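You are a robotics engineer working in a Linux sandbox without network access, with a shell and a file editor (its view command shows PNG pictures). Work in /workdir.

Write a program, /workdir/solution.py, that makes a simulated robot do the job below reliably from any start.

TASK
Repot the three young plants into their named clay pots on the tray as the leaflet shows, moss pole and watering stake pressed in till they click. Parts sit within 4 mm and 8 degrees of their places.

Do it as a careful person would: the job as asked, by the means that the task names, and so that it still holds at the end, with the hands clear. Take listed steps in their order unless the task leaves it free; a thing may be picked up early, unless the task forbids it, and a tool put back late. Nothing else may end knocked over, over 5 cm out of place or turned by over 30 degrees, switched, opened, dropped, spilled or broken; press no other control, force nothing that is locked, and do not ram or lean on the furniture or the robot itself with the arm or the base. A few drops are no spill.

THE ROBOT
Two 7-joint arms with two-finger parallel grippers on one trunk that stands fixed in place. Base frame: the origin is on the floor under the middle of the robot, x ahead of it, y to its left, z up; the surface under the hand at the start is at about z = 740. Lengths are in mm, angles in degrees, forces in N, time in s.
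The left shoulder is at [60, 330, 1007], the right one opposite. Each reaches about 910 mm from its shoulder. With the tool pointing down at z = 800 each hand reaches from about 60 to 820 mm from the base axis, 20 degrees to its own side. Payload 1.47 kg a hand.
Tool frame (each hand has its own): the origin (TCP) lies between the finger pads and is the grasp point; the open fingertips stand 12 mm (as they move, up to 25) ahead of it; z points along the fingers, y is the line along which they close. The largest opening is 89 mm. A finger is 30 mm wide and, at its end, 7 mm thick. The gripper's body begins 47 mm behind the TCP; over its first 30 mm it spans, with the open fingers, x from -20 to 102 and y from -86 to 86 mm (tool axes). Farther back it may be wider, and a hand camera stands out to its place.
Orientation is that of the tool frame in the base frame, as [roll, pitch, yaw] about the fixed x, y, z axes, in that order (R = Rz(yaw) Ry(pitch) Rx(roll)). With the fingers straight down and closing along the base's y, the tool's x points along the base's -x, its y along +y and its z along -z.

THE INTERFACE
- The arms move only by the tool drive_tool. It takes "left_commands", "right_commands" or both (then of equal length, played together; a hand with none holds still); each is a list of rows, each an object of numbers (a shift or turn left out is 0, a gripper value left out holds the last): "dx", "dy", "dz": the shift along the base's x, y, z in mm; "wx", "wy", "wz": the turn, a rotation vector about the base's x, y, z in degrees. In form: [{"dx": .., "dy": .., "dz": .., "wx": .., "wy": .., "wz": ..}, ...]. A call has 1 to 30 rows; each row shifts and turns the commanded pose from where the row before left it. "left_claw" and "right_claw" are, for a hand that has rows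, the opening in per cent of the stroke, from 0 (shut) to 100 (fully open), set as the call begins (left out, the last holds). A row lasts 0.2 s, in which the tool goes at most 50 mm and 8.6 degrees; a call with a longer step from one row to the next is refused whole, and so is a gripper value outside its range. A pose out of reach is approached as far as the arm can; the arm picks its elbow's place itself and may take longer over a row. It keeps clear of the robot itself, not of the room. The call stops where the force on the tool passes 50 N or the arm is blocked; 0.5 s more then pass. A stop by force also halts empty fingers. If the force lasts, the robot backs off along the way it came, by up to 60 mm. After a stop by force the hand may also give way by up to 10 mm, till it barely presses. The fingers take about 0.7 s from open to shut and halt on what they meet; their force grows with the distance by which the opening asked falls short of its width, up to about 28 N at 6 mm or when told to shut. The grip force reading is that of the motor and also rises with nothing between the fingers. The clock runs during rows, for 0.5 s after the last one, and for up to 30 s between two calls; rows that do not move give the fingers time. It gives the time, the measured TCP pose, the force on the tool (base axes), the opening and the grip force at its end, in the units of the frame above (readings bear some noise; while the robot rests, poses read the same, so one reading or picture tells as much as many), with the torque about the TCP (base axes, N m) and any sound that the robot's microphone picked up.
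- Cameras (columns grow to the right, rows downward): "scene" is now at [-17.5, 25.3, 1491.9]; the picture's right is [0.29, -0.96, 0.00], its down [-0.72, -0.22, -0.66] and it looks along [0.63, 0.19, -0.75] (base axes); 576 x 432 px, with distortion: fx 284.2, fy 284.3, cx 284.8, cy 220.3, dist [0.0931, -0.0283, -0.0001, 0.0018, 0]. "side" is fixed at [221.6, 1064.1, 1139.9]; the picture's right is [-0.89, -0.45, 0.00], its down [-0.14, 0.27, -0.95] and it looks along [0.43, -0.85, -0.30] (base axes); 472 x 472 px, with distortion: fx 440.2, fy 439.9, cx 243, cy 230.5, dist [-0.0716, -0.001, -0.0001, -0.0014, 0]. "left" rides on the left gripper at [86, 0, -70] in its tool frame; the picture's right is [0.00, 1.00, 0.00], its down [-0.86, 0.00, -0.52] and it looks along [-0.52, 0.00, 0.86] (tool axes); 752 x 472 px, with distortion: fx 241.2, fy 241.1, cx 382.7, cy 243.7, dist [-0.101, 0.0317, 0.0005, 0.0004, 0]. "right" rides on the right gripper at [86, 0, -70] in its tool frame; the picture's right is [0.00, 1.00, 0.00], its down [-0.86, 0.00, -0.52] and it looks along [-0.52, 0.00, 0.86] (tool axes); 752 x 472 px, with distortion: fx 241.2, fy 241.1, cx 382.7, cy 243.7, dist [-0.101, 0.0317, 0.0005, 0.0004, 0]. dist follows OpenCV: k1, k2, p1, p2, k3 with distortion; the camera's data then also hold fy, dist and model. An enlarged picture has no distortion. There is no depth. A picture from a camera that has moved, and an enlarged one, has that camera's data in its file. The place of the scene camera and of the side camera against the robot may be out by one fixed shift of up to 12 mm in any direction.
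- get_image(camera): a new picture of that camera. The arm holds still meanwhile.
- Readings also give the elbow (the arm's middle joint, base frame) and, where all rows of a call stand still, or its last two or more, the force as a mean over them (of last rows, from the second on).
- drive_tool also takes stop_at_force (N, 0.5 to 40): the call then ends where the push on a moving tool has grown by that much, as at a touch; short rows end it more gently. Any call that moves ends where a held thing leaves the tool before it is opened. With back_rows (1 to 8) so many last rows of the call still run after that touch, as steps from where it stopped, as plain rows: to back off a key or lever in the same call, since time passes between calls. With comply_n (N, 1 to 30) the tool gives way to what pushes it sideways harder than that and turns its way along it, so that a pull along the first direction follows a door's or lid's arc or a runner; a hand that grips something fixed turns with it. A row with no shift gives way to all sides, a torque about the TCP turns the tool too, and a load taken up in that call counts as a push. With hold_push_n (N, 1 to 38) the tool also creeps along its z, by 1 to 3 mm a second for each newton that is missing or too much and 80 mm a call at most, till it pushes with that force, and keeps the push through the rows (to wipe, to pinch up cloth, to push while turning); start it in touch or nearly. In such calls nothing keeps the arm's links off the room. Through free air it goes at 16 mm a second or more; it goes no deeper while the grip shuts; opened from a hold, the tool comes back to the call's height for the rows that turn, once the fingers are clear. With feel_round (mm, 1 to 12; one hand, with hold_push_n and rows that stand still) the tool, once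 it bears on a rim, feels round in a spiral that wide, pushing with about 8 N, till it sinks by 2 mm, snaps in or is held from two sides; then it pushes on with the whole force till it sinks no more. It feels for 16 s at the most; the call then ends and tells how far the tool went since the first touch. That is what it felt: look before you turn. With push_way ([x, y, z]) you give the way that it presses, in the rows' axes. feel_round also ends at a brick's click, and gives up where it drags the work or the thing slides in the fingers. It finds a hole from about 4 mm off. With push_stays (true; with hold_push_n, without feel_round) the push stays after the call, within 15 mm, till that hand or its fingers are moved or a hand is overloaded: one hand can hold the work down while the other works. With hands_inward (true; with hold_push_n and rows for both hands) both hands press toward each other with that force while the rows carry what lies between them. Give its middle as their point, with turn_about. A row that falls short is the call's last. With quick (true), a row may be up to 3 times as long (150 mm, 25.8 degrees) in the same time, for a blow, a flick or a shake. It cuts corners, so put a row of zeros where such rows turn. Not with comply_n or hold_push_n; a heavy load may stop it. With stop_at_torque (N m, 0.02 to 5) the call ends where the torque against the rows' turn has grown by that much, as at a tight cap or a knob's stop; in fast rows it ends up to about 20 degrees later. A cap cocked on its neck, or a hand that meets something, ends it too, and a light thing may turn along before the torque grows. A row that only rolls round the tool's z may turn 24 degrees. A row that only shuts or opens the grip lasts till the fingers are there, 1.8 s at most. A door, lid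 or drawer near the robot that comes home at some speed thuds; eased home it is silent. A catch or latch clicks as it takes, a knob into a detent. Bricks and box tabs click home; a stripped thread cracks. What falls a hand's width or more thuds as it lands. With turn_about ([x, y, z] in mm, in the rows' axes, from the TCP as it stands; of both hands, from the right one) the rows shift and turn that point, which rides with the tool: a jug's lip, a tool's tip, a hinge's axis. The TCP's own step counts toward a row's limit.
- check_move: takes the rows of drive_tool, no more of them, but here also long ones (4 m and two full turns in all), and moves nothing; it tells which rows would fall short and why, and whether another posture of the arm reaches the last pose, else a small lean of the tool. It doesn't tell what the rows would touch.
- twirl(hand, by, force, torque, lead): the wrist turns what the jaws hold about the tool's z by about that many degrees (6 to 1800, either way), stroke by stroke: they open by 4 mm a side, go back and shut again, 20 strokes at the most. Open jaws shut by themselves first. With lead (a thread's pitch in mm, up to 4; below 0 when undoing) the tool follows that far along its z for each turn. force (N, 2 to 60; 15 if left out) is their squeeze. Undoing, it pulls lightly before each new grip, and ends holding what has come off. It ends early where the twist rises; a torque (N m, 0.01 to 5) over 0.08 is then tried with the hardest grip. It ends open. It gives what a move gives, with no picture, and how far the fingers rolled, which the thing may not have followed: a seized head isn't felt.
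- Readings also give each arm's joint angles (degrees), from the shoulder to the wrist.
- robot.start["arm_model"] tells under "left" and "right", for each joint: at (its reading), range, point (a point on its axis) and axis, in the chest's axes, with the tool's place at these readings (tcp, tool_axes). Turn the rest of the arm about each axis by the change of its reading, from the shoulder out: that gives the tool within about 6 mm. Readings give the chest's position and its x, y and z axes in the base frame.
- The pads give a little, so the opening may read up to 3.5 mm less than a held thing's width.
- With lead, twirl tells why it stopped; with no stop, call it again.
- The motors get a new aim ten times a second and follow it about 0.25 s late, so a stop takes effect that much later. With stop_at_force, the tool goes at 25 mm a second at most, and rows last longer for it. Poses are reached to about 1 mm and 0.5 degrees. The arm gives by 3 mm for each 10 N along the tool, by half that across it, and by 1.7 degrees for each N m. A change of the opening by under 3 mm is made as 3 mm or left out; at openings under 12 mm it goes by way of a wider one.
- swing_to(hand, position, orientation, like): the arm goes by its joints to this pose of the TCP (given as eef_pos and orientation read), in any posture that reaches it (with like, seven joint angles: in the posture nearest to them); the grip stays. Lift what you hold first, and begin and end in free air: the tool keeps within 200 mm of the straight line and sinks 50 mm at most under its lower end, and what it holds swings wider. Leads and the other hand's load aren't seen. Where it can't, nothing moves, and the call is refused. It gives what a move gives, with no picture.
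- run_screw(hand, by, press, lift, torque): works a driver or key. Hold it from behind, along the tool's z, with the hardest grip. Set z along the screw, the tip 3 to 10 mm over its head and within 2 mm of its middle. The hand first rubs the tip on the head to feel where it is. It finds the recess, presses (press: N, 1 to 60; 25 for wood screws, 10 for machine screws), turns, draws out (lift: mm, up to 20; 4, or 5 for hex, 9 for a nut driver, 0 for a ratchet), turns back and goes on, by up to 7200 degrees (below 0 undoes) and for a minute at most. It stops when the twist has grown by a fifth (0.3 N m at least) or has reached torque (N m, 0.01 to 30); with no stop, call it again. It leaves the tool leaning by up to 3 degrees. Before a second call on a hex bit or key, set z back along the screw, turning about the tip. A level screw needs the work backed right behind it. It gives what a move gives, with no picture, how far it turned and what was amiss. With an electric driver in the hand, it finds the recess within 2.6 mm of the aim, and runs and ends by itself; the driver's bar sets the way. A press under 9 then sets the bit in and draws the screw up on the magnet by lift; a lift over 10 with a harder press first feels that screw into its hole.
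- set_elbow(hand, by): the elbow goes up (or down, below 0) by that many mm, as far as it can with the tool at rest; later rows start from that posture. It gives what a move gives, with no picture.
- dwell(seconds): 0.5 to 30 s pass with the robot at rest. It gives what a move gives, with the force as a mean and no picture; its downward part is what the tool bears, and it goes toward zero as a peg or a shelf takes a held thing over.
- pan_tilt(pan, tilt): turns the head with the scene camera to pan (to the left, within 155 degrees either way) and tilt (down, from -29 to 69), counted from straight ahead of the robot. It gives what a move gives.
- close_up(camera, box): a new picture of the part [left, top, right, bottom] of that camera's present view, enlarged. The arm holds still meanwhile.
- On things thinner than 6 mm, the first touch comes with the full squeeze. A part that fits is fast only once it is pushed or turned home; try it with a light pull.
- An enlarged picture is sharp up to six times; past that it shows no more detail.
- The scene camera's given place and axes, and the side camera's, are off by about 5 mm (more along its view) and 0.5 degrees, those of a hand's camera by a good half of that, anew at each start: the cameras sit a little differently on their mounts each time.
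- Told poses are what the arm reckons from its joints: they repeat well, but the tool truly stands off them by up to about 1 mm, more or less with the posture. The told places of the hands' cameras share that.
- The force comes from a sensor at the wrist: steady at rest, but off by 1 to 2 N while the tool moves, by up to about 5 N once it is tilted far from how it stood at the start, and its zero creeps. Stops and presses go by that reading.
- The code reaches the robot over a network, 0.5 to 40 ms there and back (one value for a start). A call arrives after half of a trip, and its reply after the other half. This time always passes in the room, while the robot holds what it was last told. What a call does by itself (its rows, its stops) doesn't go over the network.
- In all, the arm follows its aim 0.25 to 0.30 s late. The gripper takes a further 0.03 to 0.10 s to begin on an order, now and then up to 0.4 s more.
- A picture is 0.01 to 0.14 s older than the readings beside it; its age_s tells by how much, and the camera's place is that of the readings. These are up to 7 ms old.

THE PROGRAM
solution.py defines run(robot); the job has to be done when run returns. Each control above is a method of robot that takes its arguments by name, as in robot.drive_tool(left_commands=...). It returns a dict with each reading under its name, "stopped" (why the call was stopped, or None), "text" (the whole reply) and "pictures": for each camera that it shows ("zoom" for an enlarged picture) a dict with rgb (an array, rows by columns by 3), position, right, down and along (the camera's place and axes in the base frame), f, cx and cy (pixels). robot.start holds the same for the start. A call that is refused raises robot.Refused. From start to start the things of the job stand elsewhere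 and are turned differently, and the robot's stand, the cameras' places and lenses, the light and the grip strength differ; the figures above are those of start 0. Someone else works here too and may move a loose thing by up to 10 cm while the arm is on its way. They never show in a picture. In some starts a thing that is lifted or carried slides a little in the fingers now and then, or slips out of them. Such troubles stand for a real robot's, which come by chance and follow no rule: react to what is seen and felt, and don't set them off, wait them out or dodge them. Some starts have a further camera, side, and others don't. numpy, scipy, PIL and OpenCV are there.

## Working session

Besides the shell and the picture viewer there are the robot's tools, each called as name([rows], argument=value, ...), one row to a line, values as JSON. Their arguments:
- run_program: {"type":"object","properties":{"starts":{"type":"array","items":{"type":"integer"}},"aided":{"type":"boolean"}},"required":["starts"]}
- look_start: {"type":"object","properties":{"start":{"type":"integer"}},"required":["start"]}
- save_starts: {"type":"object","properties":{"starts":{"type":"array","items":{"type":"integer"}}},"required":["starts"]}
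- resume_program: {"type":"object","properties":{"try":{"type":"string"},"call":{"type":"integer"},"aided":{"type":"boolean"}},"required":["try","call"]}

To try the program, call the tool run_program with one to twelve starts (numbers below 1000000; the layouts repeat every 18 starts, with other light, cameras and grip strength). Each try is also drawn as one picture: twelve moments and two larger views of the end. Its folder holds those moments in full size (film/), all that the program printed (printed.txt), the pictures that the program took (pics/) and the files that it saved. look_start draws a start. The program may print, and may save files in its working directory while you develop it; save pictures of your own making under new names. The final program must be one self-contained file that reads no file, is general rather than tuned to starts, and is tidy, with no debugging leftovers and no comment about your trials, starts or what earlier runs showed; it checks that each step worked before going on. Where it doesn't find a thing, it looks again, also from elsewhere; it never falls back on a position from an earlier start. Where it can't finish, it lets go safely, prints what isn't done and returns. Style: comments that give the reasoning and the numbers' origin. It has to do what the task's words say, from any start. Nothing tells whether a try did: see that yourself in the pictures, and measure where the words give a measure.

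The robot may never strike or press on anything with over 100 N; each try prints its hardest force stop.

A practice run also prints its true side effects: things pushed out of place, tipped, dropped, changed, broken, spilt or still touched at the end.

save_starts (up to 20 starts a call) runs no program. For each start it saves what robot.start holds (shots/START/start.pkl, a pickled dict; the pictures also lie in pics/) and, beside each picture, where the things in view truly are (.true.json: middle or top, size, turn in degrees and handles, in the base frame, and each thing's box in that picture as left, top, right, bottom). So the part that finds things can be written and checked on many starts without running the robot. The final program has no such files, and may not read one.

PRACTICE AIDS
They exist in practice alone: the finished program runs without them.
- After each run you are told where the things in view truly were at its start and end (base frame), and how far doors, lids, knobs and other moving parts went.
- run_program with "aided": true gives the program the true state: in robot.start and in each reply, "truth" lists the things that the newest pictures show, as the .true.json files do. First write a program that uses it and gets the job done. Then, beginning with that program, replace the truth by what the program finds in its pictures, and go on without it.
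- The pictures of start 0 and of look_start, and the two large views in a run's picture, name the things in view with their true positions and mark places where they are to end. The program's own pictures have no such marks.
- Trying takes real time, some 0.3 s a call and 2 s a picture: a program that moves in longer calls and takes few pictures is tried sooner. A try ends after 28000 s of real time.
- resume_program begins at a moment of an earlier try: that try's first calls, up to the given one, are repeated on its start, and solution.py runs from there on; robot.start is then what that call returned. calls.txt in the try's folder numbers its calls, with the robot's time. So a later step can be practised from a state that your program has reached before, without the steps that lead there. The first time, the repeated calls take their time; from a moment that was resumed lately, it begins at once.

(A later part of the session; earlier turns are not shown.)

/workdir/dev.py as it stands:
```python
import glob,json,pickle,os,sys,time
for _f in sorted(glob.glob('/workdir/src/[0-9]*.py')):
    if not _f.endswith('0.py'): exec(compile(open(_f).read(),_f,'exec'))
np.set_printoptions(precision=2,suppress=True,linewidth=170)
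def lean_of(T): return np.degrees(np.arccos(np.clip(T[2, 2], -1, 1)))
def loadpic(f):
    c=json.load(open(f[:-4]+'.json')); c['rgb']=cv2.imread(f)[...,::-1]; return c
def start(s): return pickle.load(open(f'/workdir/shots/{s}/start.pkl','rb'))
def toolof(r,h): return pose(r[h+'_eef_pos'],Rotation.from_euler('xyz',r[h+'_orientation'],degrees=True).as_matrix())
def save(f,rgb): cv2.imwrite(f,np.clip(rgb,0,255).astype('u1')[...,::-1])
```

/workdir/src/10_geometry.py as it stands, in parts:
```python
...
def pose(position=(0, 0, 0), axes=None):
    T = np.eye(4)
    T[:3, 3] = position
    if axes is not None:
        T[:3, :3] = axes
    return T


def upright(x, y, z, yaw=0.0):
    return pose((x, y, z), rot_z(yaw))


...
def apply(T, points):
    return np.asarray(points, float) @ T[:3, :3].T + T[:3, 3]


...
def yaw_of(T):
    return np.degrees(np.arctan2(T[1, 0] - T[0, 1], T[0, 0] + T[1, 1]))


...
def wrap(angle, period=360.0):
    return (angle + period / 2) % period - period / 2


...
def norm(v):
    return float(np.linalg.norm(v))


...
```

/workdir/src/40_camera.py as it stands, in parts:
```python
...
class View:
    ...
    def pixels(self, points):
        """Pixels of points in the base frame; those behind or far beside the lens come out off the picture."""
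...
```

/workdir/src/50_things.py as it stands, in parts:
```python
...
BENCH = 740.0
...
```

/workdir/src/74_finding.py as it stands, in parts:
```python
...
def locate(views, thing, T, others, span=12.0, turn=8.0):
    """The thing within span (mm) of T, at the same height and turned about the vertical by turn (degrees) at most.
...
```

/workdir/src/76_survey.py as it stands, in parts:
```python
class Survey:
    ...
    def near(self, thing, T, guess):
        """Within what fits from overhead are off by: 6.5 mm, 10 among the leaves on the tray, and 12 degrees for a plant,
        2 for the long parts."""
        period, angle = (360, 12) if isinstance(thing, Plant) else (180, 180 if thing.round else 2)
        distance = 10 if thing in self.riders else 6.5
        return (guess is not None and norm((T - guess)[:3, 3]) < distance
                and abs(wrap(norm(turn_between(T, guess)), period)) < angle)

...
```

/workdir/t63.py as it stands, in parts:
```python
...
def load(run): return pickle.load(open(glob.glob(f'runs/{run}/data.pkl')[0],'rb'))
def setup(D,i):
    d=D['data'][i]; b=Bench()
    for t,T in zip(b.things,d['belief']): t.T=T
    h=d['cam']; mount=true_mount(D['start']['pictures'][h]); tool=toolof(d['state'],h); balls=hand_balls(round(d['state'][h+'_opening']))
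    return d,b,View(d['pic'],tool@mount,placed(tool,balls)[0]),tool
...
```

View /workdir/runs/041_start65/film.png

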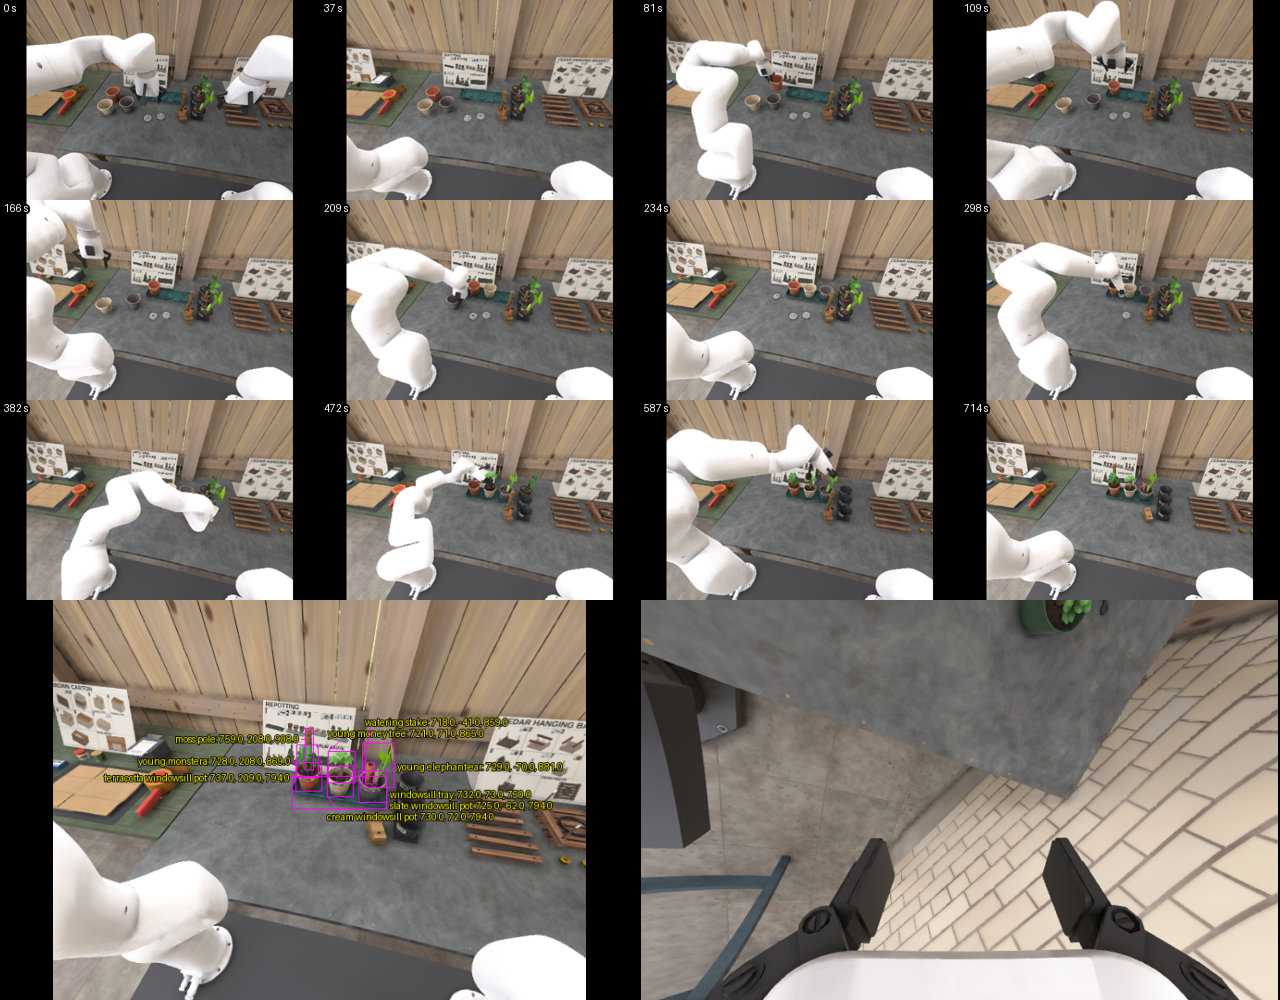

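```bash
cd /workdir && python3 - <<'E'
import json,glob
for s in range(18):
    for f in glob.glob(f'shots/{s}/pics/*scene.true.json'):
        J=json.load(open(f)); J=J if isinstance(J,list) else J.get('things',J)
        for t in J:
            if 'tray' in t['name']: print(s,{k:v for k,v in t.items() if k not in('box',)})
E
cat > t68.py <<'E'
from t63 import *
ims=[]
for run in ('041_start65','041_start62'):
    D=load(run)
    for i in (1,):
        d,b,view,tool=setup(D,i); T=D['data'][8]['belief'][0]
        g=np.stack(np.meshgrid(np.arange(-230,230,.33),np.arange(85,-85,-.33)),-1)
        P=apply(T,np.c_[g.reshape(-1,2),np.full(g.shape[0]*g.shape[1],8)]); px=view.pixels(P).reshape(*g.shape[:2],2).astype('f4')
        ims.append(cv2.remap(np.ascontiguousarray(d['pic']['rgb']),px[...,0],px[...,1],cv2.INTER_CUBIC))
save('a.png',np.vstack(ims))
E
python3 t68.py
```

```text
0 {'name': 'windowsill tray', 'centre': [724.0, 231.0, 750.0], 'size': [410.0, 125.0, 20.0], 'yaw': -90.0, 'tilt': 0, 'foot_top_z': [740.0, 760.0]}
1 {'name': 'windowsill tray', 'centre': [728.0, 67.0, 750.0], 'size': [410.0, 125.0, 20.0], 'yaw': -89.0, 'tilt': 0, 'foot_top_z': [740.0, 760.0]}
2 {'name': 'windowsill tray', 'centre': [707.0, 206.0, 750.0], 'size': [410.0, 125.0, 20.0], 'yaw': -90.0, 'tilt': 0, 'foot_top_z': [740.0, 760.0]}
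3 {'name': 'windowsill tray', 'centre': [734.0, 100.0, 750.0], 'size': [410.0, 125.0, 20.0], 'yaw': -93.0, 'tilt': 0, 'foot_top_z': [740.0, 760.0]}
4 {'name': 'windowsill tray', 'centre': [726.0, 153.0, 750.0], 'size': [410.0, 125.0, 20.0], 'yaw': -89.0, 'tilt': 0, 'foot_top_z': [740.0, 760.0]}
5 {'name': 'windowsill tray', 'centre': [708.0, 243.0, 750.0], 'size': [410.0, 125.0, 20.0], 'yaw': -88.0, 'tilt': 0, 'foot_top_z': [740.0, 760.0]}
6 {'name': 'windowsill tray', 'centre': [708.0, 133.0, 750.0], 'size': [410.0, 125.0, 20.0], 'yaw': -90.0, 'tilt': 0, 'foot_top_z': [740.0, 760.0]}
7 {'name': 'windowsill tray', 'centre': [729.0, 95.0, 750.0], 'size': [410.0, 125.0, 20.0], 'yaw': -91.0, 'tilt': 0, 'foot_top_z': [740.0, 760.0]}
8 {'name': 'windowsill tray', 'centre': [739.0, 149.0, 750.0], 'size': [410.0, 125.0, 20.0], 'yaw': -90.0, 'tilt': 0, 'foot_top_z': [740.0, 760.0]}
9 {'name': 'windowsill tray', 'centre': [724.0, 155.0, 750.0], 'size': [410.0, 125.0, 20.0], 'yaw': -93.0, 'tilt': 0, 'foot_top_z': [740.0, 760.0]}
10 {'name': 'windowsill tray', 'centre': [720.0, 230.0, 750.0], 'size': [410.0, 125.0, 20.0], 'yaw': -90.0, 'tilt': 0, 'foot_top_z': [740.0, 760.0]}
11 {'name': 'windowsill tray', 'centre': [732.0, 72.0, 750.0], 'size': [410.0, 125.0, 20.0], 'yaw': 88.0, 'tilt': 0, 'foot_top_z': [740.0, 760.0]}
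12 {'name': 'windowsill tray', 'centre': [716.0, 187.0, 750.0], 'size': [410.0, 125.0, 20.0], 'yaw': -87.0, 'tilt': 0, 'foot_top_z': [740.0, 760.0]}
13 {'name': 'windowsill tray', 'centre': [722.0, 142.0, 750.0], 'size': [410.0, 125.0, 20.0], 'yaw': -95.0, 'tilt': 0, 'foot_top_z': [740.0, 760.0]}
14 {'name': 'windowsill tray', 'centre': [732.0, 227.0, 750.0], 'size': [410.0, 125.0, 20.0], 'yaw': -94.0, 'tilt': 0, 'foot_top_z': [740.0, 760.0]}
15 {'name': 'windowsill tray', 'centre': [720.0, 230.0, 750.0], 'size': [410.0, 125.0, 20.0], 'yaw': -90.0, 'tilt': 0, 'foot_top_z': [740.0, 760.0]}
16 {'name': 'windowsill tray', 'centre': [726.0, 90.0, 750.0], 'size': [410.0, 125.0, 20.0], 'yaw': -89.0, 'tilt': 0, 'foot_top_z': [740.0, 760.0]}
17 {'name': 'windowsill tray', 'centre': [732.0, 56.0, 750.0], 'size': [410.0, 125.0, 20.0], 'yaw': 87.0, 'tilt': 0, 'foot_top_z': [740.0, 760.0]}
```

View /workdir/a.png

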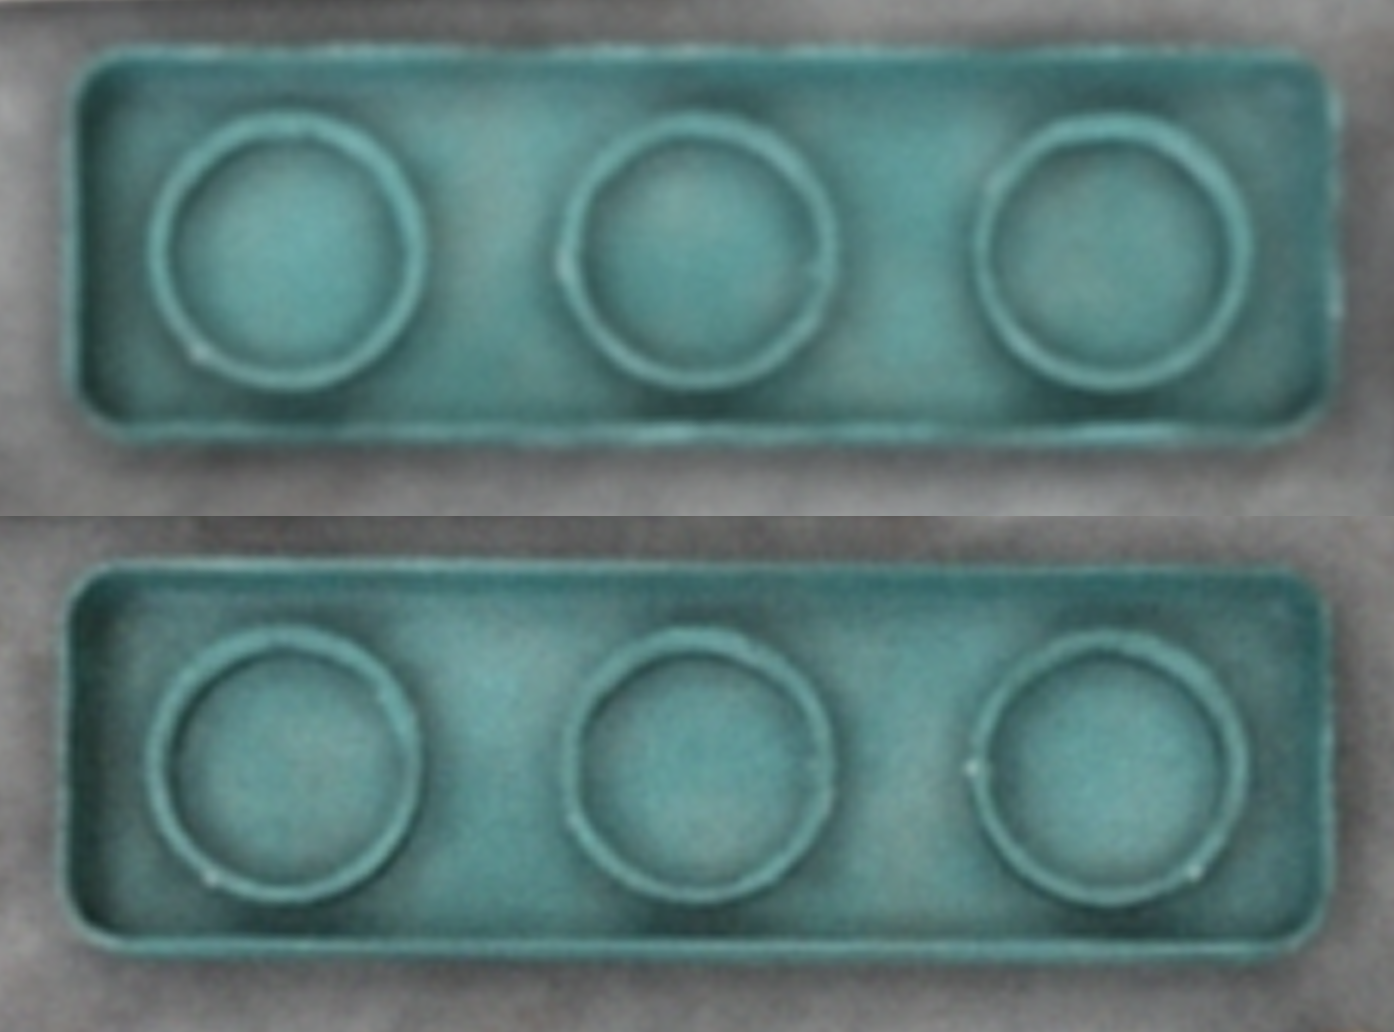

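look_start(start=11)

```text
t: 0.0
left_eef_pos: [382.1, 84.6, 1081.0]
left_orientation: [-179.9, 0.0, -180.0]
left_contact_force: [0.0, 0.0, 0.0]
left_ft_torque: [0.0, 0.0, 0.0]
left_opening: 88.8
left_grasp_force: 0.0
left_joint angles: [42.3, -14.4, -4.3, 113.2, -1.0, 81.1, -141.8]
left_elbow: [45.9, 348.0, 1304.3]
right_eef_pos: [546.3, -351.2, 979.3]
right_orientation: [-180.0, 0.1, 179.9]
right_contact_force: [0.0, 0.0, 0.0]
right_ft_torque: [0.0, 0.0, 0.0]
right_opening: 88.8
right_grasp_force: 0.0
right_joint angles: [100.4, -35.8, -86.5, 109.4, -37.0, 76.3, -155.1]
right_elbow: [142.1, -487.1, 1245.9]
chest position: [0.1, 0.1, 1007.0]
chest axes: [[1.0, 0.0, 0.0], [0.0, 1.0, 0.0], [0.0, 0.0, 1.0]]
head pan, tilt: [8.1, 48.7]
pictures: runs/042_start11/pics/000_scene.png, runs/042_start11/pics/000_right.png, runs/042_start11/pics/000_left.png, runs/042_start11/pics/000_side.png
```

```bash
cd /workdir && ls runs/041_start65/film runs/041_start65/pics | head -30 | tr '\n' ' '; cat > marg.py <<'E'
import pickle,glob,sys,numpy as np
def w(a,p): return (a+p/2)%p-p/2
def judge(T):
    """T: list of (name,centre,yaw)"""
    g=lambda n:[t for t in T if n in t[0]]
    tr=g('tray')[-1]; ty=-90+w(tr[2]+90,180); c=np.array(tr[1][:2]); d=lambda a:np.array([np.cos(np.radians(a)),np.sin(np.radians(a))])
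    out=[]; worst=[0,0]
    def add(n,e,a,z):
        out.append('%s %.1f/%d%s'%(n,np.linalg.norm(e),a,' Z%+d'%z if abs(z)>1 else '')); worst[0]=max(worst[0],np.linalg.norm(e)); worst[1]=max(worst[1],abs(a))
    for k,(pn,ln,z,ya,cn,cz) in enumerate((('terracotta','monstera',869,0,'moss pole',908),('cream','money',865,0,None,0),('slate','elephant',881,110,'stake',859))):
        ring=c+(k-1)*135*d(ty); p=g(pn+' w')[-1]; pc=np.array(p[1][:2]); add(pn[:2],pc-ring,w(p[2]-ty,180),p[1][2]-794)
        ds=[t for t in g('disc') if np.linalg.norm(t[1][:2]-pc)<30]
        if ds: add('d',ds[-1][1][:2]-pc,0,ds[-1][1][2]-764)
        else: out.append('d ?')
        l=g(ln)[-1]; o=l[1][:2]+9.2*d(l[2]+90); add(ln[:3],o-pc,w(l[2]-ty-ya,360),l[1][2]-z); out[-1]+='(%.1f/%d)'%(np.linalg.norm(o-ring),w(l[2]-ya-p[2],180))
        if cn: q=g(cn)[-1]; add('c',q[1][:2]-(o+22*d(l[2]+90)),0,q[1][2]-cz)
    return '%.1f %d | '%tuple(worst)+' '.join(out)
if __name__=='__main__':
  for f in sorted(sum((glob.glob(f'runs/{a}*/data.pkl') for a in sys.argv[1:]),[])):
    D=pickle.load(open(f,'rb')); T=[(t['name'],t['centre'],t['yaw']) for d in D['data'] for t in d['truth']]
    try: print(f[5:-9],judge(T))
    except Exception as e: print(f,e)
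E
python3 marg.py 040 041
```

```text
runs/041_start65/film: 00_0s.png 01_37s.png 02_81s.png 03_109s.png 04_166s.png 05_209s.png 06_234s.png 07_298s.png 08_382s.png 09_472s.png 10_587s.png 11_714s.png  runs/041_start65/pics: 000_left.json 000_left.png 000_right.json 000_right.png 000_scene.json 000_scene.png 000_side.json 000_side.png 007_left.json 007_left.png 011_left.json 011_left.png 016_right.json 016_right.png 020_scene.json Traceback (most recent call last):
  File "/workdir/marg.py", line 20, in <module>
    D=pickle.load(open(f,'rb')); T=[(t['name'],t['centre'],t['yaw']) for d in D['data'] for t in d['truth']]
                                                           ~^^^^^^^
KeyError: 'yaw'
```

```bash
cd /workdir && sed -i "s/for t in d\['truth'\]\]/for t in d['truth'] if 'yaw' in t]/" marg.py && python3 marg.py 040 041
```

```text
040_start42 2.2 3 | te 2.0/2 d 1.0/0 mon 2.2/3(3.3/1) c 0.7/0 cr 2.2/2 d 1.0/0 mon 0.2/0(2.3/-2) sl 2.0/1 d 2.0/0 ele 0.9/0(1.9/-1) c 0.7/0
040_start44 3.1 4 | te 2.2/-1 d 2.0/0 mon 1.3/-4(3.4/-3) c 0.8/0 cr 1.0/1 d 0.0/0 mon 0.2/0(1.0/-1) sl 1.4/0 d 2.2/0 ele 3.1/-1(3.3/-1) c 0.5/0
040_start45 2.0 3 | te 1.1/-1 d 0.0/0 mon 1.7/0(2.3/1) c 0.4/0 cr 1.0/-2 d 2.0/0 mon 1.3/0(1.3/2) sl 1.9/3 d 1.0/0 ele 1.9/1(3.2/-2) c 0.5/0
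040_start46 699.0 91 | te 234.3/-73 Z-4 d ? mon 667.9/91 Z-8(434.2/-16) c 241.4/0 Z-51 cr 449.2/26 Z-4 d ? mon 699.0/91 Z-9(291.3/65) sl 319.0/6 Z-4 d ? ele 381.9/-19 Z-9(204.4/-25) c 101.6/0 Z-51
040_start47 3.0 3 | te 1.1/0 d 1.0/0 mon 2.0/2(3.1/2) c 0.2/0 cr 1.4/-1 d 3.0/0 mon 2.7/0(1.9/1) sl 2.3/-3 d 1.0/0 ele 0.8/0(2.2/3) c 0.9/0
040_start48 2.0 3 | te 1.2/-1 d 0.0/0 mon 0.9/3(1.4/4) c 1.3/0 cr 2.0/-1 d 2.0/0 mon 1.0/0(2.6/1) sl 1.6/-2 d 1.0/0 ele 1.5/0(1.7/2) c 0.3/0
040_start49 2.8 2 | te 1.7/2 d 0.0/0 mon 1.4/1(2.9/-1) c 0.2/0 cr 1.4/1 d 2.8/0 mon 1.7/0(2.2/-1) sl 1.5/-1 d 1.0/0 ele 0.6/0(1.4/1) c 0.2/0
040_start50 3.0 3 | te 1.5/0 d 2.2/0 mon 3.0/3(3.9/3) c 0.5/0 cr 1.4/-3 d 1.4/0 mon 0.7/0(1.8/3) sl 1.8/1 d 2.0/0 ele 0.9/1(2.5/0) c 0.2/0
040_start51 2.2 3 | te 1.4/1 d 2.0/0 mon 1.7/3(3.1/2) c 0.7/0 cr 1.0/-1 d 0.0/0 mon 1.2/0(1.6/1) sl 1.0/0 d 2.2/0 ele 1.0/-1(1.6/-1) c 0.5/0
040_start52 2.0 3 | te 1.7/0 d 1.0/0 mon 1.3/2(2.6/2) c 1.3/0 cr 0.0/-3 d 1.0/0 mon 0.9/0(0.9/3) sl 0.4/-2 d 2.0/0 ele 1.1/-1(0.8/1) c 0.7/0
040_start53 2.2 3 | te 2.2/1 d 1.4/0 mon 2.2/-1(3.3/-2) c 1.1/0 cr 1.4/-3 d 0.0/0 mon 0.7/1(0.9/4) sl 1.2/1 d 1.0/0 ele 0.3/2(1.5/1) c 1.3/0
040_start54 2.4 3 | te 1.4/-2 d 1.0/0 mon 1.2/-2(2.6/0) c 0.9/0 cr 1.0/3 d 0.0/0 mon 1.4/-1(0.8/-4) sl 1.0/3 d 1.0/0 ele 2.4/1(2.7/-2) c 0.2/0
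041_start46 2.6 4 | te 1.4/0 d 1.4/0 mon 2.6/2(1.2/2) c 1.2/0 cr 2.2/2 d 1.0/0 mon 1.0/0(2.7/-2) sl 1.0/-4 d 1.0/0 ele 0.5/1(0.8/5) c 0.2/0
041_start55 2.2 5 | te 1.2/0 d 1.4/0 mon 2.2/2(1.6/2) c 0.7/0 cr 1.4/-4 d 2.2/0 mon 0.2/-1(1.3/3) sl 1.2/-5 d 1.0/0 ele 0.7/0(0.6/5) c 0.2/0
041_start56 3.0 2 | te 1.4/1 d 3.0/0 mon 1.2/0(2.4/-1) c 1.6/0 cr 0.0/-1 d 1.4/0 mon 1.4/1(1.4/2) sl 2.0/-2 d 1.4/0 ele 0.4/0(2.4/2) c 0.7/0
041_start57 2.8 2 | te 2.4/1 d 2.2/0 mon 1.2/2(3.5/1) c 1.3/0 cr 1.0/0 d 1.0/0 mon 0.5/0(1.5/0) sl 1.6/-1 d 2.8/0 ele 2.0/2(1.8/3) c 0.5/0
041_start58 3.6 5 | te 1.7/-2 d 3.6/0 mon 1.2/1(2.9/3) c 1.6/0 cr 0.0/-5 d 1.0/0 mon 0.9/0(0.9/5) sl 2.4/0 d 1.4/0 ele 2.5/3(3.9/3) c 0.9/0
041_start59 2.1 2 | te 2.1/1 d 1.4/0 mon 1.3/1(2.7/0) c 0.7/0 cr 1.0/-1 d 1.0/0 mon 1.5/0(0.9/1) sl 0.7/0 d 1.0/0 ele 0.5/2(0.6/2) c 0.9/0
041_start60 3.3 3 | te 1.0/-1 d 2.0/0 mon 3.3/3(4.1/4) c 0.7/0 cr 2.0/1 d 1.4/0 mon 1.8/0(2.7/-1) sl 2.0/2 d 2.2/0 ele 1.4/0(0.7/-2) c 0.7/0
041_start61 2.1 1 | te 1.2/0 d 2.0/0 mon 0.8/0(0.9/0) c 0.5/0 cr 2.0/0 d 1.0/0 mon 1.8/0(3.8/0) sl 2.1/0 d 1.4/0 ele 1.3/-1(3.3/-1) c 0.9/0
041_start62 1.8 3 | te 1.0/0 d 1.0/0 mon 1.2/0(1.6/0) c 0.2/0 cr 0.0/3 d 1.0/0 mon 0.8/1(0.8/-2) sl 1.4/2 d 1.4/0 ele 1.8/-3(2.3/-5) c 0.8/0
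041_start63 2.1 3 | te 1.2/0 d 1.0/0 mon 2.1/1(3.1/1) c 0.2/0 cr 1.4/-1 d 1.0/0 mon 0.6/0(0.9/1) sl 1.5/-3 d 1.0/0 ele 1.3/0(1.4/3) c 0.8/0
041_start64 2.2 1 | te 2.0/-1 d 2.2/0 mon 1.7/1(1.4/2) c 0.6/0 cr 1.0/0 d 1.0/0 mon 0.2/0(1.0/0) sl 1.0/0 d 1.0/0 ele 0.7/0(0.4/0) c 0.8/0
041_start65 2.3 3 | te 1.1/1 d 2.2/0 mon 0.9/3(0.5/2) c 0.6/0 cr 2.2/-1 d 2.0/0 mon 1.3/0(2.9/1) sl 2.3/-3 d 2.0/0 ele 0.9/3(1.7/6) c 0.2/0
```

```bash
cd /workdir && cat > marg2.py <<'E'
from marg import *
np.set_printoptions(precision=1,suppress=True,linewidth=170)
d=lambda a:np.array([np.cos(np.radians(a)),np.sin(np.radians(a))])
from collections import defaultdict
E=defaultdict(list)
for f in sorted(sum((glob.glob(f'runs/{a}*/data.pkl') for a in sys.argv[1:]),[])):
    D=pickle.load(open(f,'rb')); data=D['data']
    if len(data)<60 or '033_start42' in f: continue
    def upto(i): return [(t['name'],t['centre'],t['yaw']) for x in data[:i] for t in x['truth'] if 'yaw' in t]
    first=lambda k:next(i for i,x in enumerate(data) if x['thing']==k)
    for stage,T in (('a pre-plant',upto(first(11)+1)),('b pre-cane',upto(first(12)+1)),('c end',upto(len(data)))):
        g=lambda n:[t for t in T if n in t[0]]
        tr=g('tray')[-1]; ty=-90+w(tr[2]+90,180); c=np.array(tr[1][:2])
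        for k,(pn,ln,ya,cn) in enumerate((('terracotta','monstera',0,'moss pole'),('cream','money',0,None),('slate','elephant',110,'stake'))):
            ring=c+(k-1)*135*d(ty); p=g(pn+' w')[-1]; E[pn,stage].append([*(p[1][:2]-ring),w(p[2]-ty,180)])
            if stage[0]=='a': continue
            l=g(ln)[-1]; o=l[1][:2]+9.2*d(l[2]+90); E[ln,stage].append([*(o-ring),w(l[2]-ty-ya,360)])
            if stage[0]=='c':
                E[ln+' bbox',stage].append([*(l[1][:2]-(ring-9.2*d(ty+ya+90))),0])
                if cn: E[cn,stage].append([*(g(cn)[-1][1][:2]-(ring+22*d(ty+ya+90))),0])
                ds=[t for t in g('disc') if np.linalg.norm(t[1][:2]-ring)<30]
                if ds: E['disc%d'%k,stage].append([*(ds[-1][1][:2]-ring),0])
for k in sorted(E):
    e=np.array(E[k]); r=np.linalg.norm(e[:,:2],axis=1); print('%-28s'%' '.join(k),len(e),'mean',e.mean(0),'sd',e.std(0),'top',np.sort(r)[-4:])
E
python3 marg2.py 033 040 041
```

```text
cream a pre-plant            30 mean [-0.5  0.  -0.4] sd [0.7 1.  2. ] top [2.  2.2 2.2 2.2]
cream b pre-cane             30 mean [-0.5  0.  -0.4] sd [0.7 1.  2. ] top [2.  2.2 2.2 2.2]
cream c end                  30 mean [-0.5 -0.  -0.4] sd [0.7 1.  2. ] top [2.  2.2 2.2 2.2]
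disc0 c end                  30 mean [0.4 0.7 0. ] sd [1.7 1.5 0. ] top [3.7 4.1 5.  5.2]
disc1 c end                  30 mean [ 0.2 -0.1  0. ] sd [1.3 1.2 0. ] top [2.2 3.2 4.1 4.1]
disc2 c end                  30 mean [ 0.3 -0.2  0. ] sd [1.4 1.7 0. ] top [3.3 3.7 3.7 5. ]
elephant b pre-cane          30 mean [-0.  -0.5  0.3] sd [1.3 1.4 0.5] top [3.1 3.1 3.1 3.4]
elephant c end               30 mean [-0.  -0.4  0.4] sd [1.6 1.5 1.5] top [3.3 3.7 3.9 4.1]
elephant bbox c end          30 mean [ 0.  -0.4  0. ] sd [1.5 1.5 0. ] top [3.4 3.5 3.7 3.9]
money b pre-cane             30 mean [-0.6  0.2 -0.1] sd [1.  1.3 0.7] top [2.7 2.7 2.9 3.8]
money c end                  30 mean [-0.6  0.1 -0.1] sd [1.  1.3 0.7] top [2.7 2.7 2.9 3.8]
money bbox c end             30 mean [-0.6  0.2  0. ] sd [1.  1.3 0. ] top [2.7 2.7 2.9 3.8]
monstera b pre-cane          30 mean [0.5 1.5 1.4] sd [1.3 1.4 0.6] top [3.8 3.8 3.9 4. ]
monstera c end               30 mean [0.6 1.4 1.1] sd [1.5 1.6 1.8] top [3.5 3.9 4.1 4.2]
monstera bbox c end          30 mean [0.6 1.2 0. ] sd [1.5 1.4 0. ] top [3.4 3.5 3.7 3.7]
moss pole c end              30 mean [0.1 1.4 0. ] sd [1.4 2.2 0. ] top [4.5 4.7 4.9 5.4]
slate a pre-plant            30 mean [-0.5 -0.2 -0.6] sd [1.1 1.1 2.1] top [2.3 2.3 2.6 2.8]
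slate b pre-cane             30 mean [-0.5 -0.2 -0.6] sd [1.1 1.1 2.1] top [2.3 2.3 2.6 2.8]
slate c end                  30 mean [-0.3 -0.3 -0.7] sd [1.  1.1 2. ] top [2.1 2.3 2.3 2.4]
stake c end                  30 mean [ 0.1 -0.6  0. ] sd [1.8 1.5 0. ] top [3.9 3.9 3.9 4.5]
terracotta a pre-plant       30 mean [-0.2  0.7 -0.1] sd [1.  1.  1.4] top [2.2 2.2 2.4 2.4]
terracotta b pre-cane        30 mean [-0.2  0.7 -0.1] sd [1.  1.  1.4] top [2.2 2.2 2.4 2.4]
terracotta c end             30 mean [-0.2  0.7 -0.1] sd [1.  1.  1.4] top [2.2 2.2 2.4 2.4]
```

```bash
cd /workdir && cat src/65_hands.py src/72_mount.py | cut -c1-150; cat > marg3.py <<'E'
from t63 import *
from collections import defaultdict
np.set_printoptions(precision=1,suppress=True,linewidth=170)
NAMES=['tray','pack','block','terracotta w','cream w','slate w','disc','disc','disc','monstera','money','ear','pole','stake']
def truth(d,k,near):
    c=[t for t in d['truth'] if NAMES[k] in t['name'] and 'cedar' not in t['name'] and 'yaw' in t]
    if not c: return None
    t=min(c,key=lambda t:norm(np.array(t['centre'][:2])-near[:2,3]))
    if norm(np.array(t['centre'][:2])-near[:2,3])>30: return None
    return upright(*t['centre'][:2],t['foot_top_z'][0],t['yaw'])@pose((0,9.2*(9<=k<=11),0))
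def last(data,i,k,near):
    for j in range(i,max(i-60,-1),-1):
        T=truth(data[j],k,near)
        if T is not None: return T
def events(runs):
  for f in sorted(sum((glob.glob(f'runs/{a}*/data.pkl') for a in runs),[])):
    D=pickle.load(open(f,'rb')); data=D['data']
    if len(data)<60 or '033_start42' in f: continue
    for i,d in enumerate(data):
        if d['tag']=='out' and data[i-1]['tag']=='near' and d['belief'][d['thing']][2,3]>BENCH+2:
            yield f,D,data,i,d['thing']
if __name__=='__main__':
    E=defaultdict(list)
    for f,D,data,i,k in events(sys.argv[1:]):
        n=data[i-1]; o=data[i]; h=0 if k<6 else 3+k%3 if k<12 else 9+2*(k-12)
        Bl=n['belief'][k]; Tl=truth(n,k,Bl); Bh=o['belief'][h]; Th=last(data,i-1,h,Bh); To=truth(o,k,o['belief'][k])
        if Tl is None or Th is None or To is None: continue
        def seat(T):
            if k<6:
                T=upright(*T[:3,3],-90+wrap(yaw_of(T)+90,180)); return apply(T,np.array([135.*(k-4),0,0]))[:2]
            return apply(T,np.array([0,22.*(k>11),0]))[:2]
        tool=toolof(n['state'],n['cam'])
        E[k].append([*(Bl-Tl)[:2,3],*(seat(Bh)-seat(Th)),*(Tl[:2,3]-seat(Th)),*(To-Tl)[:2,3],*(To[:2,3]-seat(Th)),wrap(yaw_of(To)-yaw_of(Tl),30)])
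    print('          load err | holder err | true off before | drift after | final off | yaw drift')
    for k in sorted(E):
        e=np.array(E[k]); print('%-12s'%NAMES[k],len(e),'mean',e.mean(0)); print(' '*17,'sd',e.std(0))
E
python3 marg3.py 033 040 041
```

```text
# ---------------------------------------------------------------- moving a hand

class Trouble(Exception):
    """A step did not go as it should."""


class Hand:
    STROKE = 88.8

    def __init__(self, rig, name, side):
        self.rig, self.name, self.side = rig, name, side
        self.kinematics = Kinematics(rig.state["arm_model"][name], np.array(rig.state["chest position"]))
        self.gape = self.STROKE
        # The part in the fingers, its pose in the tool's frame, and the pose to back out to from round a part.
        self.load, self.hold, self.exit = None, None, None
        self.clicked, self.slipped = False, False
        # Beside the bench, where the arm hides nothing from the head and is out of the other's way.
        self.rest = pose((220, 800 * side, 1130), tool_axes(65 * side, 20, 90 * side))

    def reading(self, key):
        return np.array(self.rig.state[f"{self.name}_{key}"], float)

    @property
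    def tool(self):
        return pose(self.reading("eef_pos"), Rotation.from_euler("xyz", self.reading("orientation"), degrees=True).as_matrix())

    @property
    def angles(self):
        return self.reading("joint angles")

    @property
    def opening(self):
        return float(self.reading("opening"))

    @property
    def at_rest(self):
        return norm(self.tool[:3, 3] - self.rest[:3, 3]) < 20

    def balls(self):
        if self.load is None:
            return hand_balls(self.gape)
        return np.vstack([hand_balls(round(self.opening)), placed(self.hold, self.load.balls)[0]])

    def call(self, rows, **options):
        self.rig.state = self.rig.robot.drive_tool(**{self.name + "_commands": rows}, **options)
        self.clicked |= any(line.startswith("heard") and "snap" in line for line in self.rig.state["text"].splitlines())
        if self.load is not None:
            self.load.T = self.tool @ self.hold
            # Even a stalk reads over 2 mm.
            if self.opening < 1:
                name, self.load, self.slipped = self.load.name, None, True
                raise Trouble(f"the {name} slipped out of the fingers")
            if self.opening < 12 and isinstance(self.load, Plant) and not self.slipped:
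                self.report_slide()
        return self.rig.state["stopped"]

    def report_slide(self):
        """A plant that has slid off its stub hangs by the stalks, about 35 mm lower."""
        self.hold, self.slipped = self.hold @ pose(-35 * UP), True
        self.load.T = self.tool @ self.hold
        raise Trouble(f"the {self.load.name} slid down in the fingers")

    def drive(self, tools, **options):
        """Through the poses, one a row, and one row at rest. Gives why it was stopped, or None."""
        tools = [self.tool, *tools]
        rows = [dict(zip(("dx", "dy", "dz", "wx", "wy", "wz"), np.r_[b[:3, 3] - a[:3, 3], turn_between(a, b)].tolist()))
                for a, b in zip(tools, tools[1:])] + [{}]
        for part in np.array_split(np.array(rows), (len(rows) + 29) // 30):
            stopped = self.call(list(part), **options)
            if stopped:
                return stopped
        return None

    def follow(self, legs, pace=(44.0, 7.8), **options):
        stopped = self.drive([tool for leg in legs for tool in leg.paced(*pace)], **options)
        if stopped:
            raise Trouble(f"the {self.name} arm was stopped: {stopped}")
        if norm(self.tool[:3, 3] - legs[-1].end[:3, 3]) > 8 or norm(turn_between(self.tool, legs[-1].end)) > 4:
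            raise Trouble(f"the {self.name} arm fell short")

    def glide(self, goal, pace=(22.0, 5.0), **options):
        self.follow([Leg(self.tool, goal)], pace, **options)

    def settle(self, goal, within=0.5):
        """A move ends up to 1.5 mm off; a second, short one takes that out."""
        for _ in range(2):
            if norm(self.tool[:3, 3] - goal[:3, 3]) > within or norm(turn_between(self.tool, goal)) > within / 2:
                self.glide(goal)

    def feel(self, goal, force, step=5.0):
        """Straight toward goal till the push grows by force. True if something was touched."""
        if self.drive(Leg(self.tool, goal).steps(step, 2.0), stop_at_force=force):
            return True
        # Against less force the springy arm just stays behind its aim, which then has to be taken back.
        lag = (goal - self.tool)[:3, 3]
        if norm(lag) > 3.5:
            self.drive(Leg(self.tool, shifted(self.tool, -lag)).steps())
        return norm(lag) > 3.5

    def claw(self, gape):
        return {self.name + "_claw": float(np.clip(100 * gape / self.STROKE, 0, 100))}

    def set_claw(self, gape):
        self.gape = gape
        self.call([{}], **self.claw(gape))

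    def swing(self, angles):
        goal = self.kinematics.chain(angles)[0]
        orientation = Rotation.from_matrix(goal[:3, :3]).as_euler("xyz", degrees=True)
        self.rig.state = self.rig.robot.swing_to(hand=self.name, position=goal[:3, 3].tolist(),
                                                 orientation=orientation.tolist(), like=np.array(angles).tolist())
        if self.rig.state["stopped"]:
            raise Trouble(f"the {self.name} arm was stopped: {self.rig.state['stopped']}")


# ---------------------------------------------------------------- the hand cameras' mounts

# The mount as given; the true one is a few millimetres off it, anew at each start.
MOUNT = pose((86.3, 0, -70.3), Rotation.from_rotvec((-24.41, -24.41, 87.58), degrees=True).as_matrix())


def finger_outline():
    """Edges of the fully open fingers (dark on whatever lies behind) in the tool frame, measured on pictures."""
    edges = np.vstack([line_edge(a, b, across, -LIGHT, count) for a, b, across, count in (
        ((-8.9, 44.4, 10.05), (11.1, 44.4, 10.05), (0, -1, 1), 12), ((-13.6, 44.4, 4.1), (-13.6, 44.4, -23.9), (-1, -1, 0), 16),
        ((16.3, 51.4, 5.1), (16.3, 51.4, -1.9), (1, 1, 0), 6), ((15.7, 52.95, -7.9), (15.7, 52.9, -25.9), (1, 1, 0), 12),
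        ((14.9, 47.5, 10.6), (14.9, 50, 10.6), (0, 0, 1), 5), ((7.1, 71.1, -39.9), (7.1, 79.8, -48.9), (0, 1, 1), 12))])
    return np.vstack([edges, edges * np.r_[[1, -1, 1] * 3, 1, 1, 1]])


def true_mount(picture):
    """The camera's pose on the tool, from where its picture shows the open fingers."""
    edges, view = finger_outline(), View(picture, MOUNT)
    ticks = np.arange(-8, 8.1, 0.8)
    shifts = np.stack(np.meshgrid(ticks, ticks, ticks), -1).reshape(-1, 3)
    pixels, normal = view.pixels(edges[:, :3] + shifts[:, None]), edge_normals(view, np.eye(4), edges)[2]
    score = np.clip((view.colours(pixels + 2 * normal) - view.colours(pixels - 2 * normal)) @ LIGHT, -0.1, 0.3).sum(1)
    fingers, _ = fit_outline([(view, edges)], pose(shifts[score.argmax()]), (2, 2, 2, 0, 0, 0), (1.2, 1.0))
    return inverse(fingers) @ MOUNT
          load err | holder err | true off before | drift after | final off | yaw drift
terracotta w 30 mean [ 0.3 -0.2  0.1  0.5 -1.1  1.4  0.9 -0.7 -0.2  0.7  0. ]
                  sd [0.7 0.9 0.7 0.8 1.5 1.6 1.5 1.4 1.  1.  0.5]
cream w      30 mean [ 0.4  0.5  0.   0.  -0.6  0.2  0.2 -0.2 -0.5  0.  -0.3]
                  sd [1.2 1.2 0.6 0.7 1.3 1.4 1.4 1.6 0.7 1.  1.4]
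slate w      30 mean [ 0.1  0.  -0.2 -0.  -0.6  0.3  0.2 -0.5 -0.5 -0.2 -0. ]
                  sd [0.8 1.1 1.  0.7 1.3 1.3 1.4 1.2 1.1 1.1 1.1]
disc         30 mean [-0.4  0.1  0.3  0.1  0.7  0.1 -0.1  0.2  0.6  0.3 -0.4]
                  sd [1.  0.6 0.4 0.6 1.2 0.8 1.1 1.  0.9 0.9 1.6]
disc         30 mean [-0.4  0.2  0.3  0.1  0.7 -0.1  0.1 -0.   0.9 -0.1 -0.3]
                  sd [0.9 0.5 0.6 0.8 1.2 1.  1.5 1.1 1.1 1.1 1.3]
disc         30 mean [-0.3 -0.1  0.4 -0.1  0.5  0.   0.3  0.1  0.7  0.1 -0.2]
                  sd [0.4 0.6 0.6 0.5 0.8 0.8 0.9 1.1 0.8 1.  1.8]
monstera     30 mean [-0.9 -0.8  0.3  0.1  1.2  1.1 -0.5 -0.3  0.7  0.8  0.4]
                  sd [0.5 0.9 0.4 0.6 0.7 1.  0.9 1.  1.  1.2 0.6]
money        30 mean [ 0.9  0.   0.3  0.1 -0.4 -0.2  0.2  0.3 -0.1  0.2  0. ]
                  sd [0.7 0.9 0.6 0.8 0.8 1.2 0.8 1.1 0.7 1.  0.4]
ear          30 mean [-0.3  0.8 -0.4  0.6 -0.2 -0.3  0.7  0.   0.4 -0.3  0.1]
                  sd [0.8 1.3 0.6 0.7 1.  1.  1.  0.9 0.8 0.9 0.4]
pole         30 mean [ 0.8 -0.3 -1.6 -0.9 -1.7 -1.1  1.3  0.4 -0.4 -0.7  0.3]
                  sd [1.2 1.2 0.8 1.3 1.9 1.5 1.8 1.3 0.7 1.6 0.9]
stake        30 mean [-0.3  0.2 -0.7 -0.  -0.1 -0.4  0.3  0.2  0.2 -0.2  0. ]
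                  sd [1.1 0.8 1.  1.1 1.4 1.  1.4 1.1 1.1 0.8 0.7]
```

```bash
cd /workdir && cat > marg4.py <<'E'
from marg3 import *
# simulate aiming between the holder's and the tray's idea of the place
E=defaultdict(list)
def ideal(T,k):
    T=upright(*T[:3,3],-90+wrap(yaw_of(T)+90,180)); j=k%3 if k<12 else 2*(k-12)
    P=T@pose((135.*(j-1),0,0))@upright(0,0,0,110*(j==2))
    return apply(P,np.array([0,22.*(k>11),0]))[:2]
BB={9:(.7,-.4),10:(0,0),11:(0,0)}
for f,D,data,i,k in events(sys.argv[1:]):
    if k<6: continue
    n=data[i-1]; o=data[i]; h=3+k%3 if k<12 else 9+2*(k-12)
    Bh=o['belief'][h]; Th=last(data,i-1,h,Bh); To=truth(o,k,o['belief'][k]); Tt=last(data,i,0,o['belief'][0])
    if Th is None or To is None: continue
    if k in BB: To=To@pose((*BB[k],0))
    if h in BB: Th=Th@pose((*BB[h],0))
    seat=lambda T:apply(T,np.array([0,22.*(k>11),0]))[:2]
    E[k].append([ideal(o['belief'][0],k)-ideal(Tt,k),ideal(o['belief'][0],k)-seat(Bh),To[:2,3]-ideal(Tt,k),To[:2,3]-seat(Th),seat(Th)-ideal(Tt,k)])
rms=lambda e:np.sqrt((e**2).mean(0))
for k in sorted(E):
    e=np.array(E[k]); print('%-9s'%NAMES[k],'tray err',e[:,0].mean(0),e[:,0].std(0),'holder off',rms(e[:,4]),' '.join('w%.1f %s%s'%(w,rms(e[:,2]+w*e[:,1]),rms(e[:,3]+w*e[:,1])) for w in (0,.5,1)))
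E
python3 marg4.py 033 040 041
python3 - <<'E'
import json,glob,numpy as np
R={}
for s in range(18):
    T={}
    for f in glob.glob(f'/workdir/shots/{s}/pics/*.true.json'):
        J=json.load(open(f)); J=J if isinstance(J,list) else J.get('things',J)
        for t in J: T[t['name']]=t
    if 'nursery pack' not in T: continue
    p=T['nursery pack']
    for n,k in(('young monstera',1),('young money tree',0),('young elephant ear',-1)):
        t=T[n]; a=np.radians(t['yaw']); x=np.array([np.cos(a),np.sin(a)]); y=np.array([-x[1],x[0]]); d=np.array(t['centre'][:2])-p['centre'][:2]
        R.setdefault(n,[]).append((d@x-115*k,d@y)); sz=t['size']
for n in R: print(n,np.mean(R[n],0).round(2),(np.std(R[n],0)/4).round(2),T[n]['size'])
E
```

```text
disc      tray err [0.1 0. ] [0.9 0.7] holder off [1.  1.2] w0.0 [1.5 1.6][1.1 0.9] w0.5 [1.2 1.2][1.2 1.1] w1.0 [1.2 1.2][1.5 1.5]
disc      tray err [-0.1  0. ] [0.8 0.7] holder off [0.9 1. ] w0.0 [1.2 1.2][1.4 1.1] w0.5 [1.2 0.8][1.5 1.1] w1.0 [1.3 0.7][1.7 1.3]
disc      tray err [-0.2  0. ] [1.  0.7] holder off [1.2 1.1] w0.0 [1.1 1.6][1.1 1. ] w0.5 [1.  1.3][1.  1.1] w1.0 [1.1 1.2][1.1 1.3]
monstera  tray err [-0.3  0.2] [0.8 1.2] holder off [1.  1.2] w0.0 [1.3 1.6][1.  1.2] w0.5 [1.1 1.3][1.1 1.5] w1.0 [1.2 1.5][1.4 2.2]
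money     tray err [-0.1  0. ] [0.8 0.7] holder off [0.9 1. ] w0.0 [1.2 1.4][0.8 1. ] w0.5 [1.  1.1][0.8 1. ] w1.0 [1.1 1.1][1.2 1.3]
ear       tray err [-0.2  0. ] [1.  0.7] holder off [1.2 1.1] w0.0 [1.3 1.5][0.9 0.9] w0.5 [1.4 1.4][1.2 1.2] w1.0 [1.6 1.6][1.6 1.6]
pole      tray err [-0.3  0.2] [0.8 1.2] holder off [1.3 1.9] w0.0 [1.5 2.5][0.7 1.6] w0.5 [1.3 1.6][1.1 1.5] w1.0 [1.6 1.4][1.9 2.3]
stake     tray err [-0.4  0.2] [0.9 1.2] holder off [1.4 1.5] w0.0 [2.  1.6][1.1 0.8] w0.5 [1.5 1.2][1.2 1. ] w1.0 [1.6 1.5][1.9 1.9]
young monstera [-0.3  -8.79] [0.12 0.14] [87.0, 100.0, 225.0]
young money tree [  0.1  -10.06] [0.11 0.05] [104.0, 102.0, 217.0]
young elephant ear [-0.1  -8.84] [0.1  0.16] [82.0, 100.0, 249.0]
```

```bash
cd /workdir && cat > marg5.py <<'E'
from marg3 import *
def ideal(T,k):
    T=upright(*T[:3,3],-90+wrap(yaw_of(T)+90,180)); j=k%3 if k<12 else 2*(k-12)
    P=T@pose((135.*(j-1),0,0))@upright(0,0,0,110*(j==2))
    return apply(P,np.array([0,22.*(k>11),0]))[:2]
BB={9:(.5,-.4),10:(-.1,.86),11:(.1,-.36)}
E=defaultdict(list)
for f,D,data,i,k in events(sys.argv[1:]):
    if k<12: continue
    j=i-1
    while data[j-1]['tag']=='near': j-=1
    h=9+2*(k-12); seat=lambda T:apply(T,np.array([0,22.,0]))[:2]
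    Th=last(data,j,h,data[j]['belief'][h])@pose((*BB[h],0))
    tray=data[[a for a,x in enumerate(data) if x['thing']==10][0]]['belief'][0]
    E[k].append([seat(data[j]['belief'][h])-seat(Th),seat(data[j+1]['belief'][h])-seat(Th),seat(data[j+2]['belief'][h])-seat(Th),ideal(tray,k)-seat(Th),(i-j,0)])
rms=lambda e:np.sqrt((e**2).mean(0))
for k in E:
    e=np.array(E[k]); print(NAMES[k],'looks',e[:,4,0].astype(int))
    for n,x in (('before',e[:,0]),('look1',e[:,1]),('look2',e[:,2]),('ideal',e[:,3]),('.5',(e[:,2]+e[:,3])/2),('thirds',(e[:,0]+e[:,2]+e[:,3])/3)): print('  ',n,x.mean(0),x.std(0),rms(x))
E
python3 marg5.py 033 040 041
```

```text
pole looks [2 2 2 2 2 2 2 2 4 2 2 2 2 2 2 2 2 2 2 2 2 2 2 2 2 2 2 2 2 2]
   before [-0.5 -0.1] [0.7 0.7] [0.9 0.7]
   look1 [-0.5 -0.1] [0.7 0.7] [0.9 0.7]
   look2 [-1.2 -0.3] [0.8 1.2] [1.4 1.3]
   ideal [-0.1 -1.6] [1.6 1.4] [1.6 2.1]
   .5 [-0.6 -1. ] [0.9 0.9] [1.1 1.3]
   thirds [-0.6 -0.7] [0.8 0.7] [1. 1.]
stake looks [2 2 2 2 2 2 2 2 6 2 2 2 2 2 2 2 2 2 2 2 2 2 2 2 2 2 2 2 2 2]
   before [-0.6  1.1] [1. 1.] [1.2 1.5]
   look1 [-0.7  0.4] [1. 1.] [1.2 1. ]
   look2 [-0.9  0.3] [1. 1.] [1.4 1.1]
   ideal [-0.3  0.8] [1.2 1.3] [1.3 1.5]
   .5 [-0.6  0.6] [0.8 0.9] [1.  1.1]
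   thirds [-0.6  0.7] [0.8 0.8] [1.  1.1]
```

```bash
cd /workdir && cat > marg6.py <<'E'
from marg3 import *
# cache raw fixes of holders (and the tray) at every near look
out=[]
for f in sorted(sum((glob.glob(f'runs/{a}*/data.pkl') for a in ('033','040','041')),[]))[int(sys.argv[1])::2]:
    D=pickle.load(open(f,'rb')); data=D['data']
    if len(data)<60 or '033_start42' in f: continue
    rows=[]
    for i,d in enumerate(data):
        k=d['thing']; fx={}
        if d['tag']=='near':
            j=i
            while data[j]['tag']=='near': j+=1
            if data[j]['tag']=='out' and data[j]['belief'][k][2,3]>BENCH+2:
                _,b,view,tool=setup(D,i); h=0 if k<6 else 3+k%3 if k<12 else 9+2*(k-12)
                for m in {h,0}:
                    t=b.things[m]; fx[m]=tuple(locate([view],t,t.T,b.things,12,3 if m==0 else 10))
                fx['eye']=view.eye; fx['h']=h
        tr={m:last(data,i,m,d['belief'][m]) for m in range(14) if d['belief'][m] is not None}
        rows.append(dict(tag=d['tag'],k=k,belief=d['belief'],fx=fx,truth=tr))
    out.append((f,rows))
pickle.dump(out,open(f'near{sys.argv[1]}.pkl','wb'))
E
time (timeout 570 python3 marg6.py 0 & timeout 570 python3 marg6.py 1; wait)
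```

```text
real	1m51.327s
user	3m28.922s
sys	0m9.352s
```

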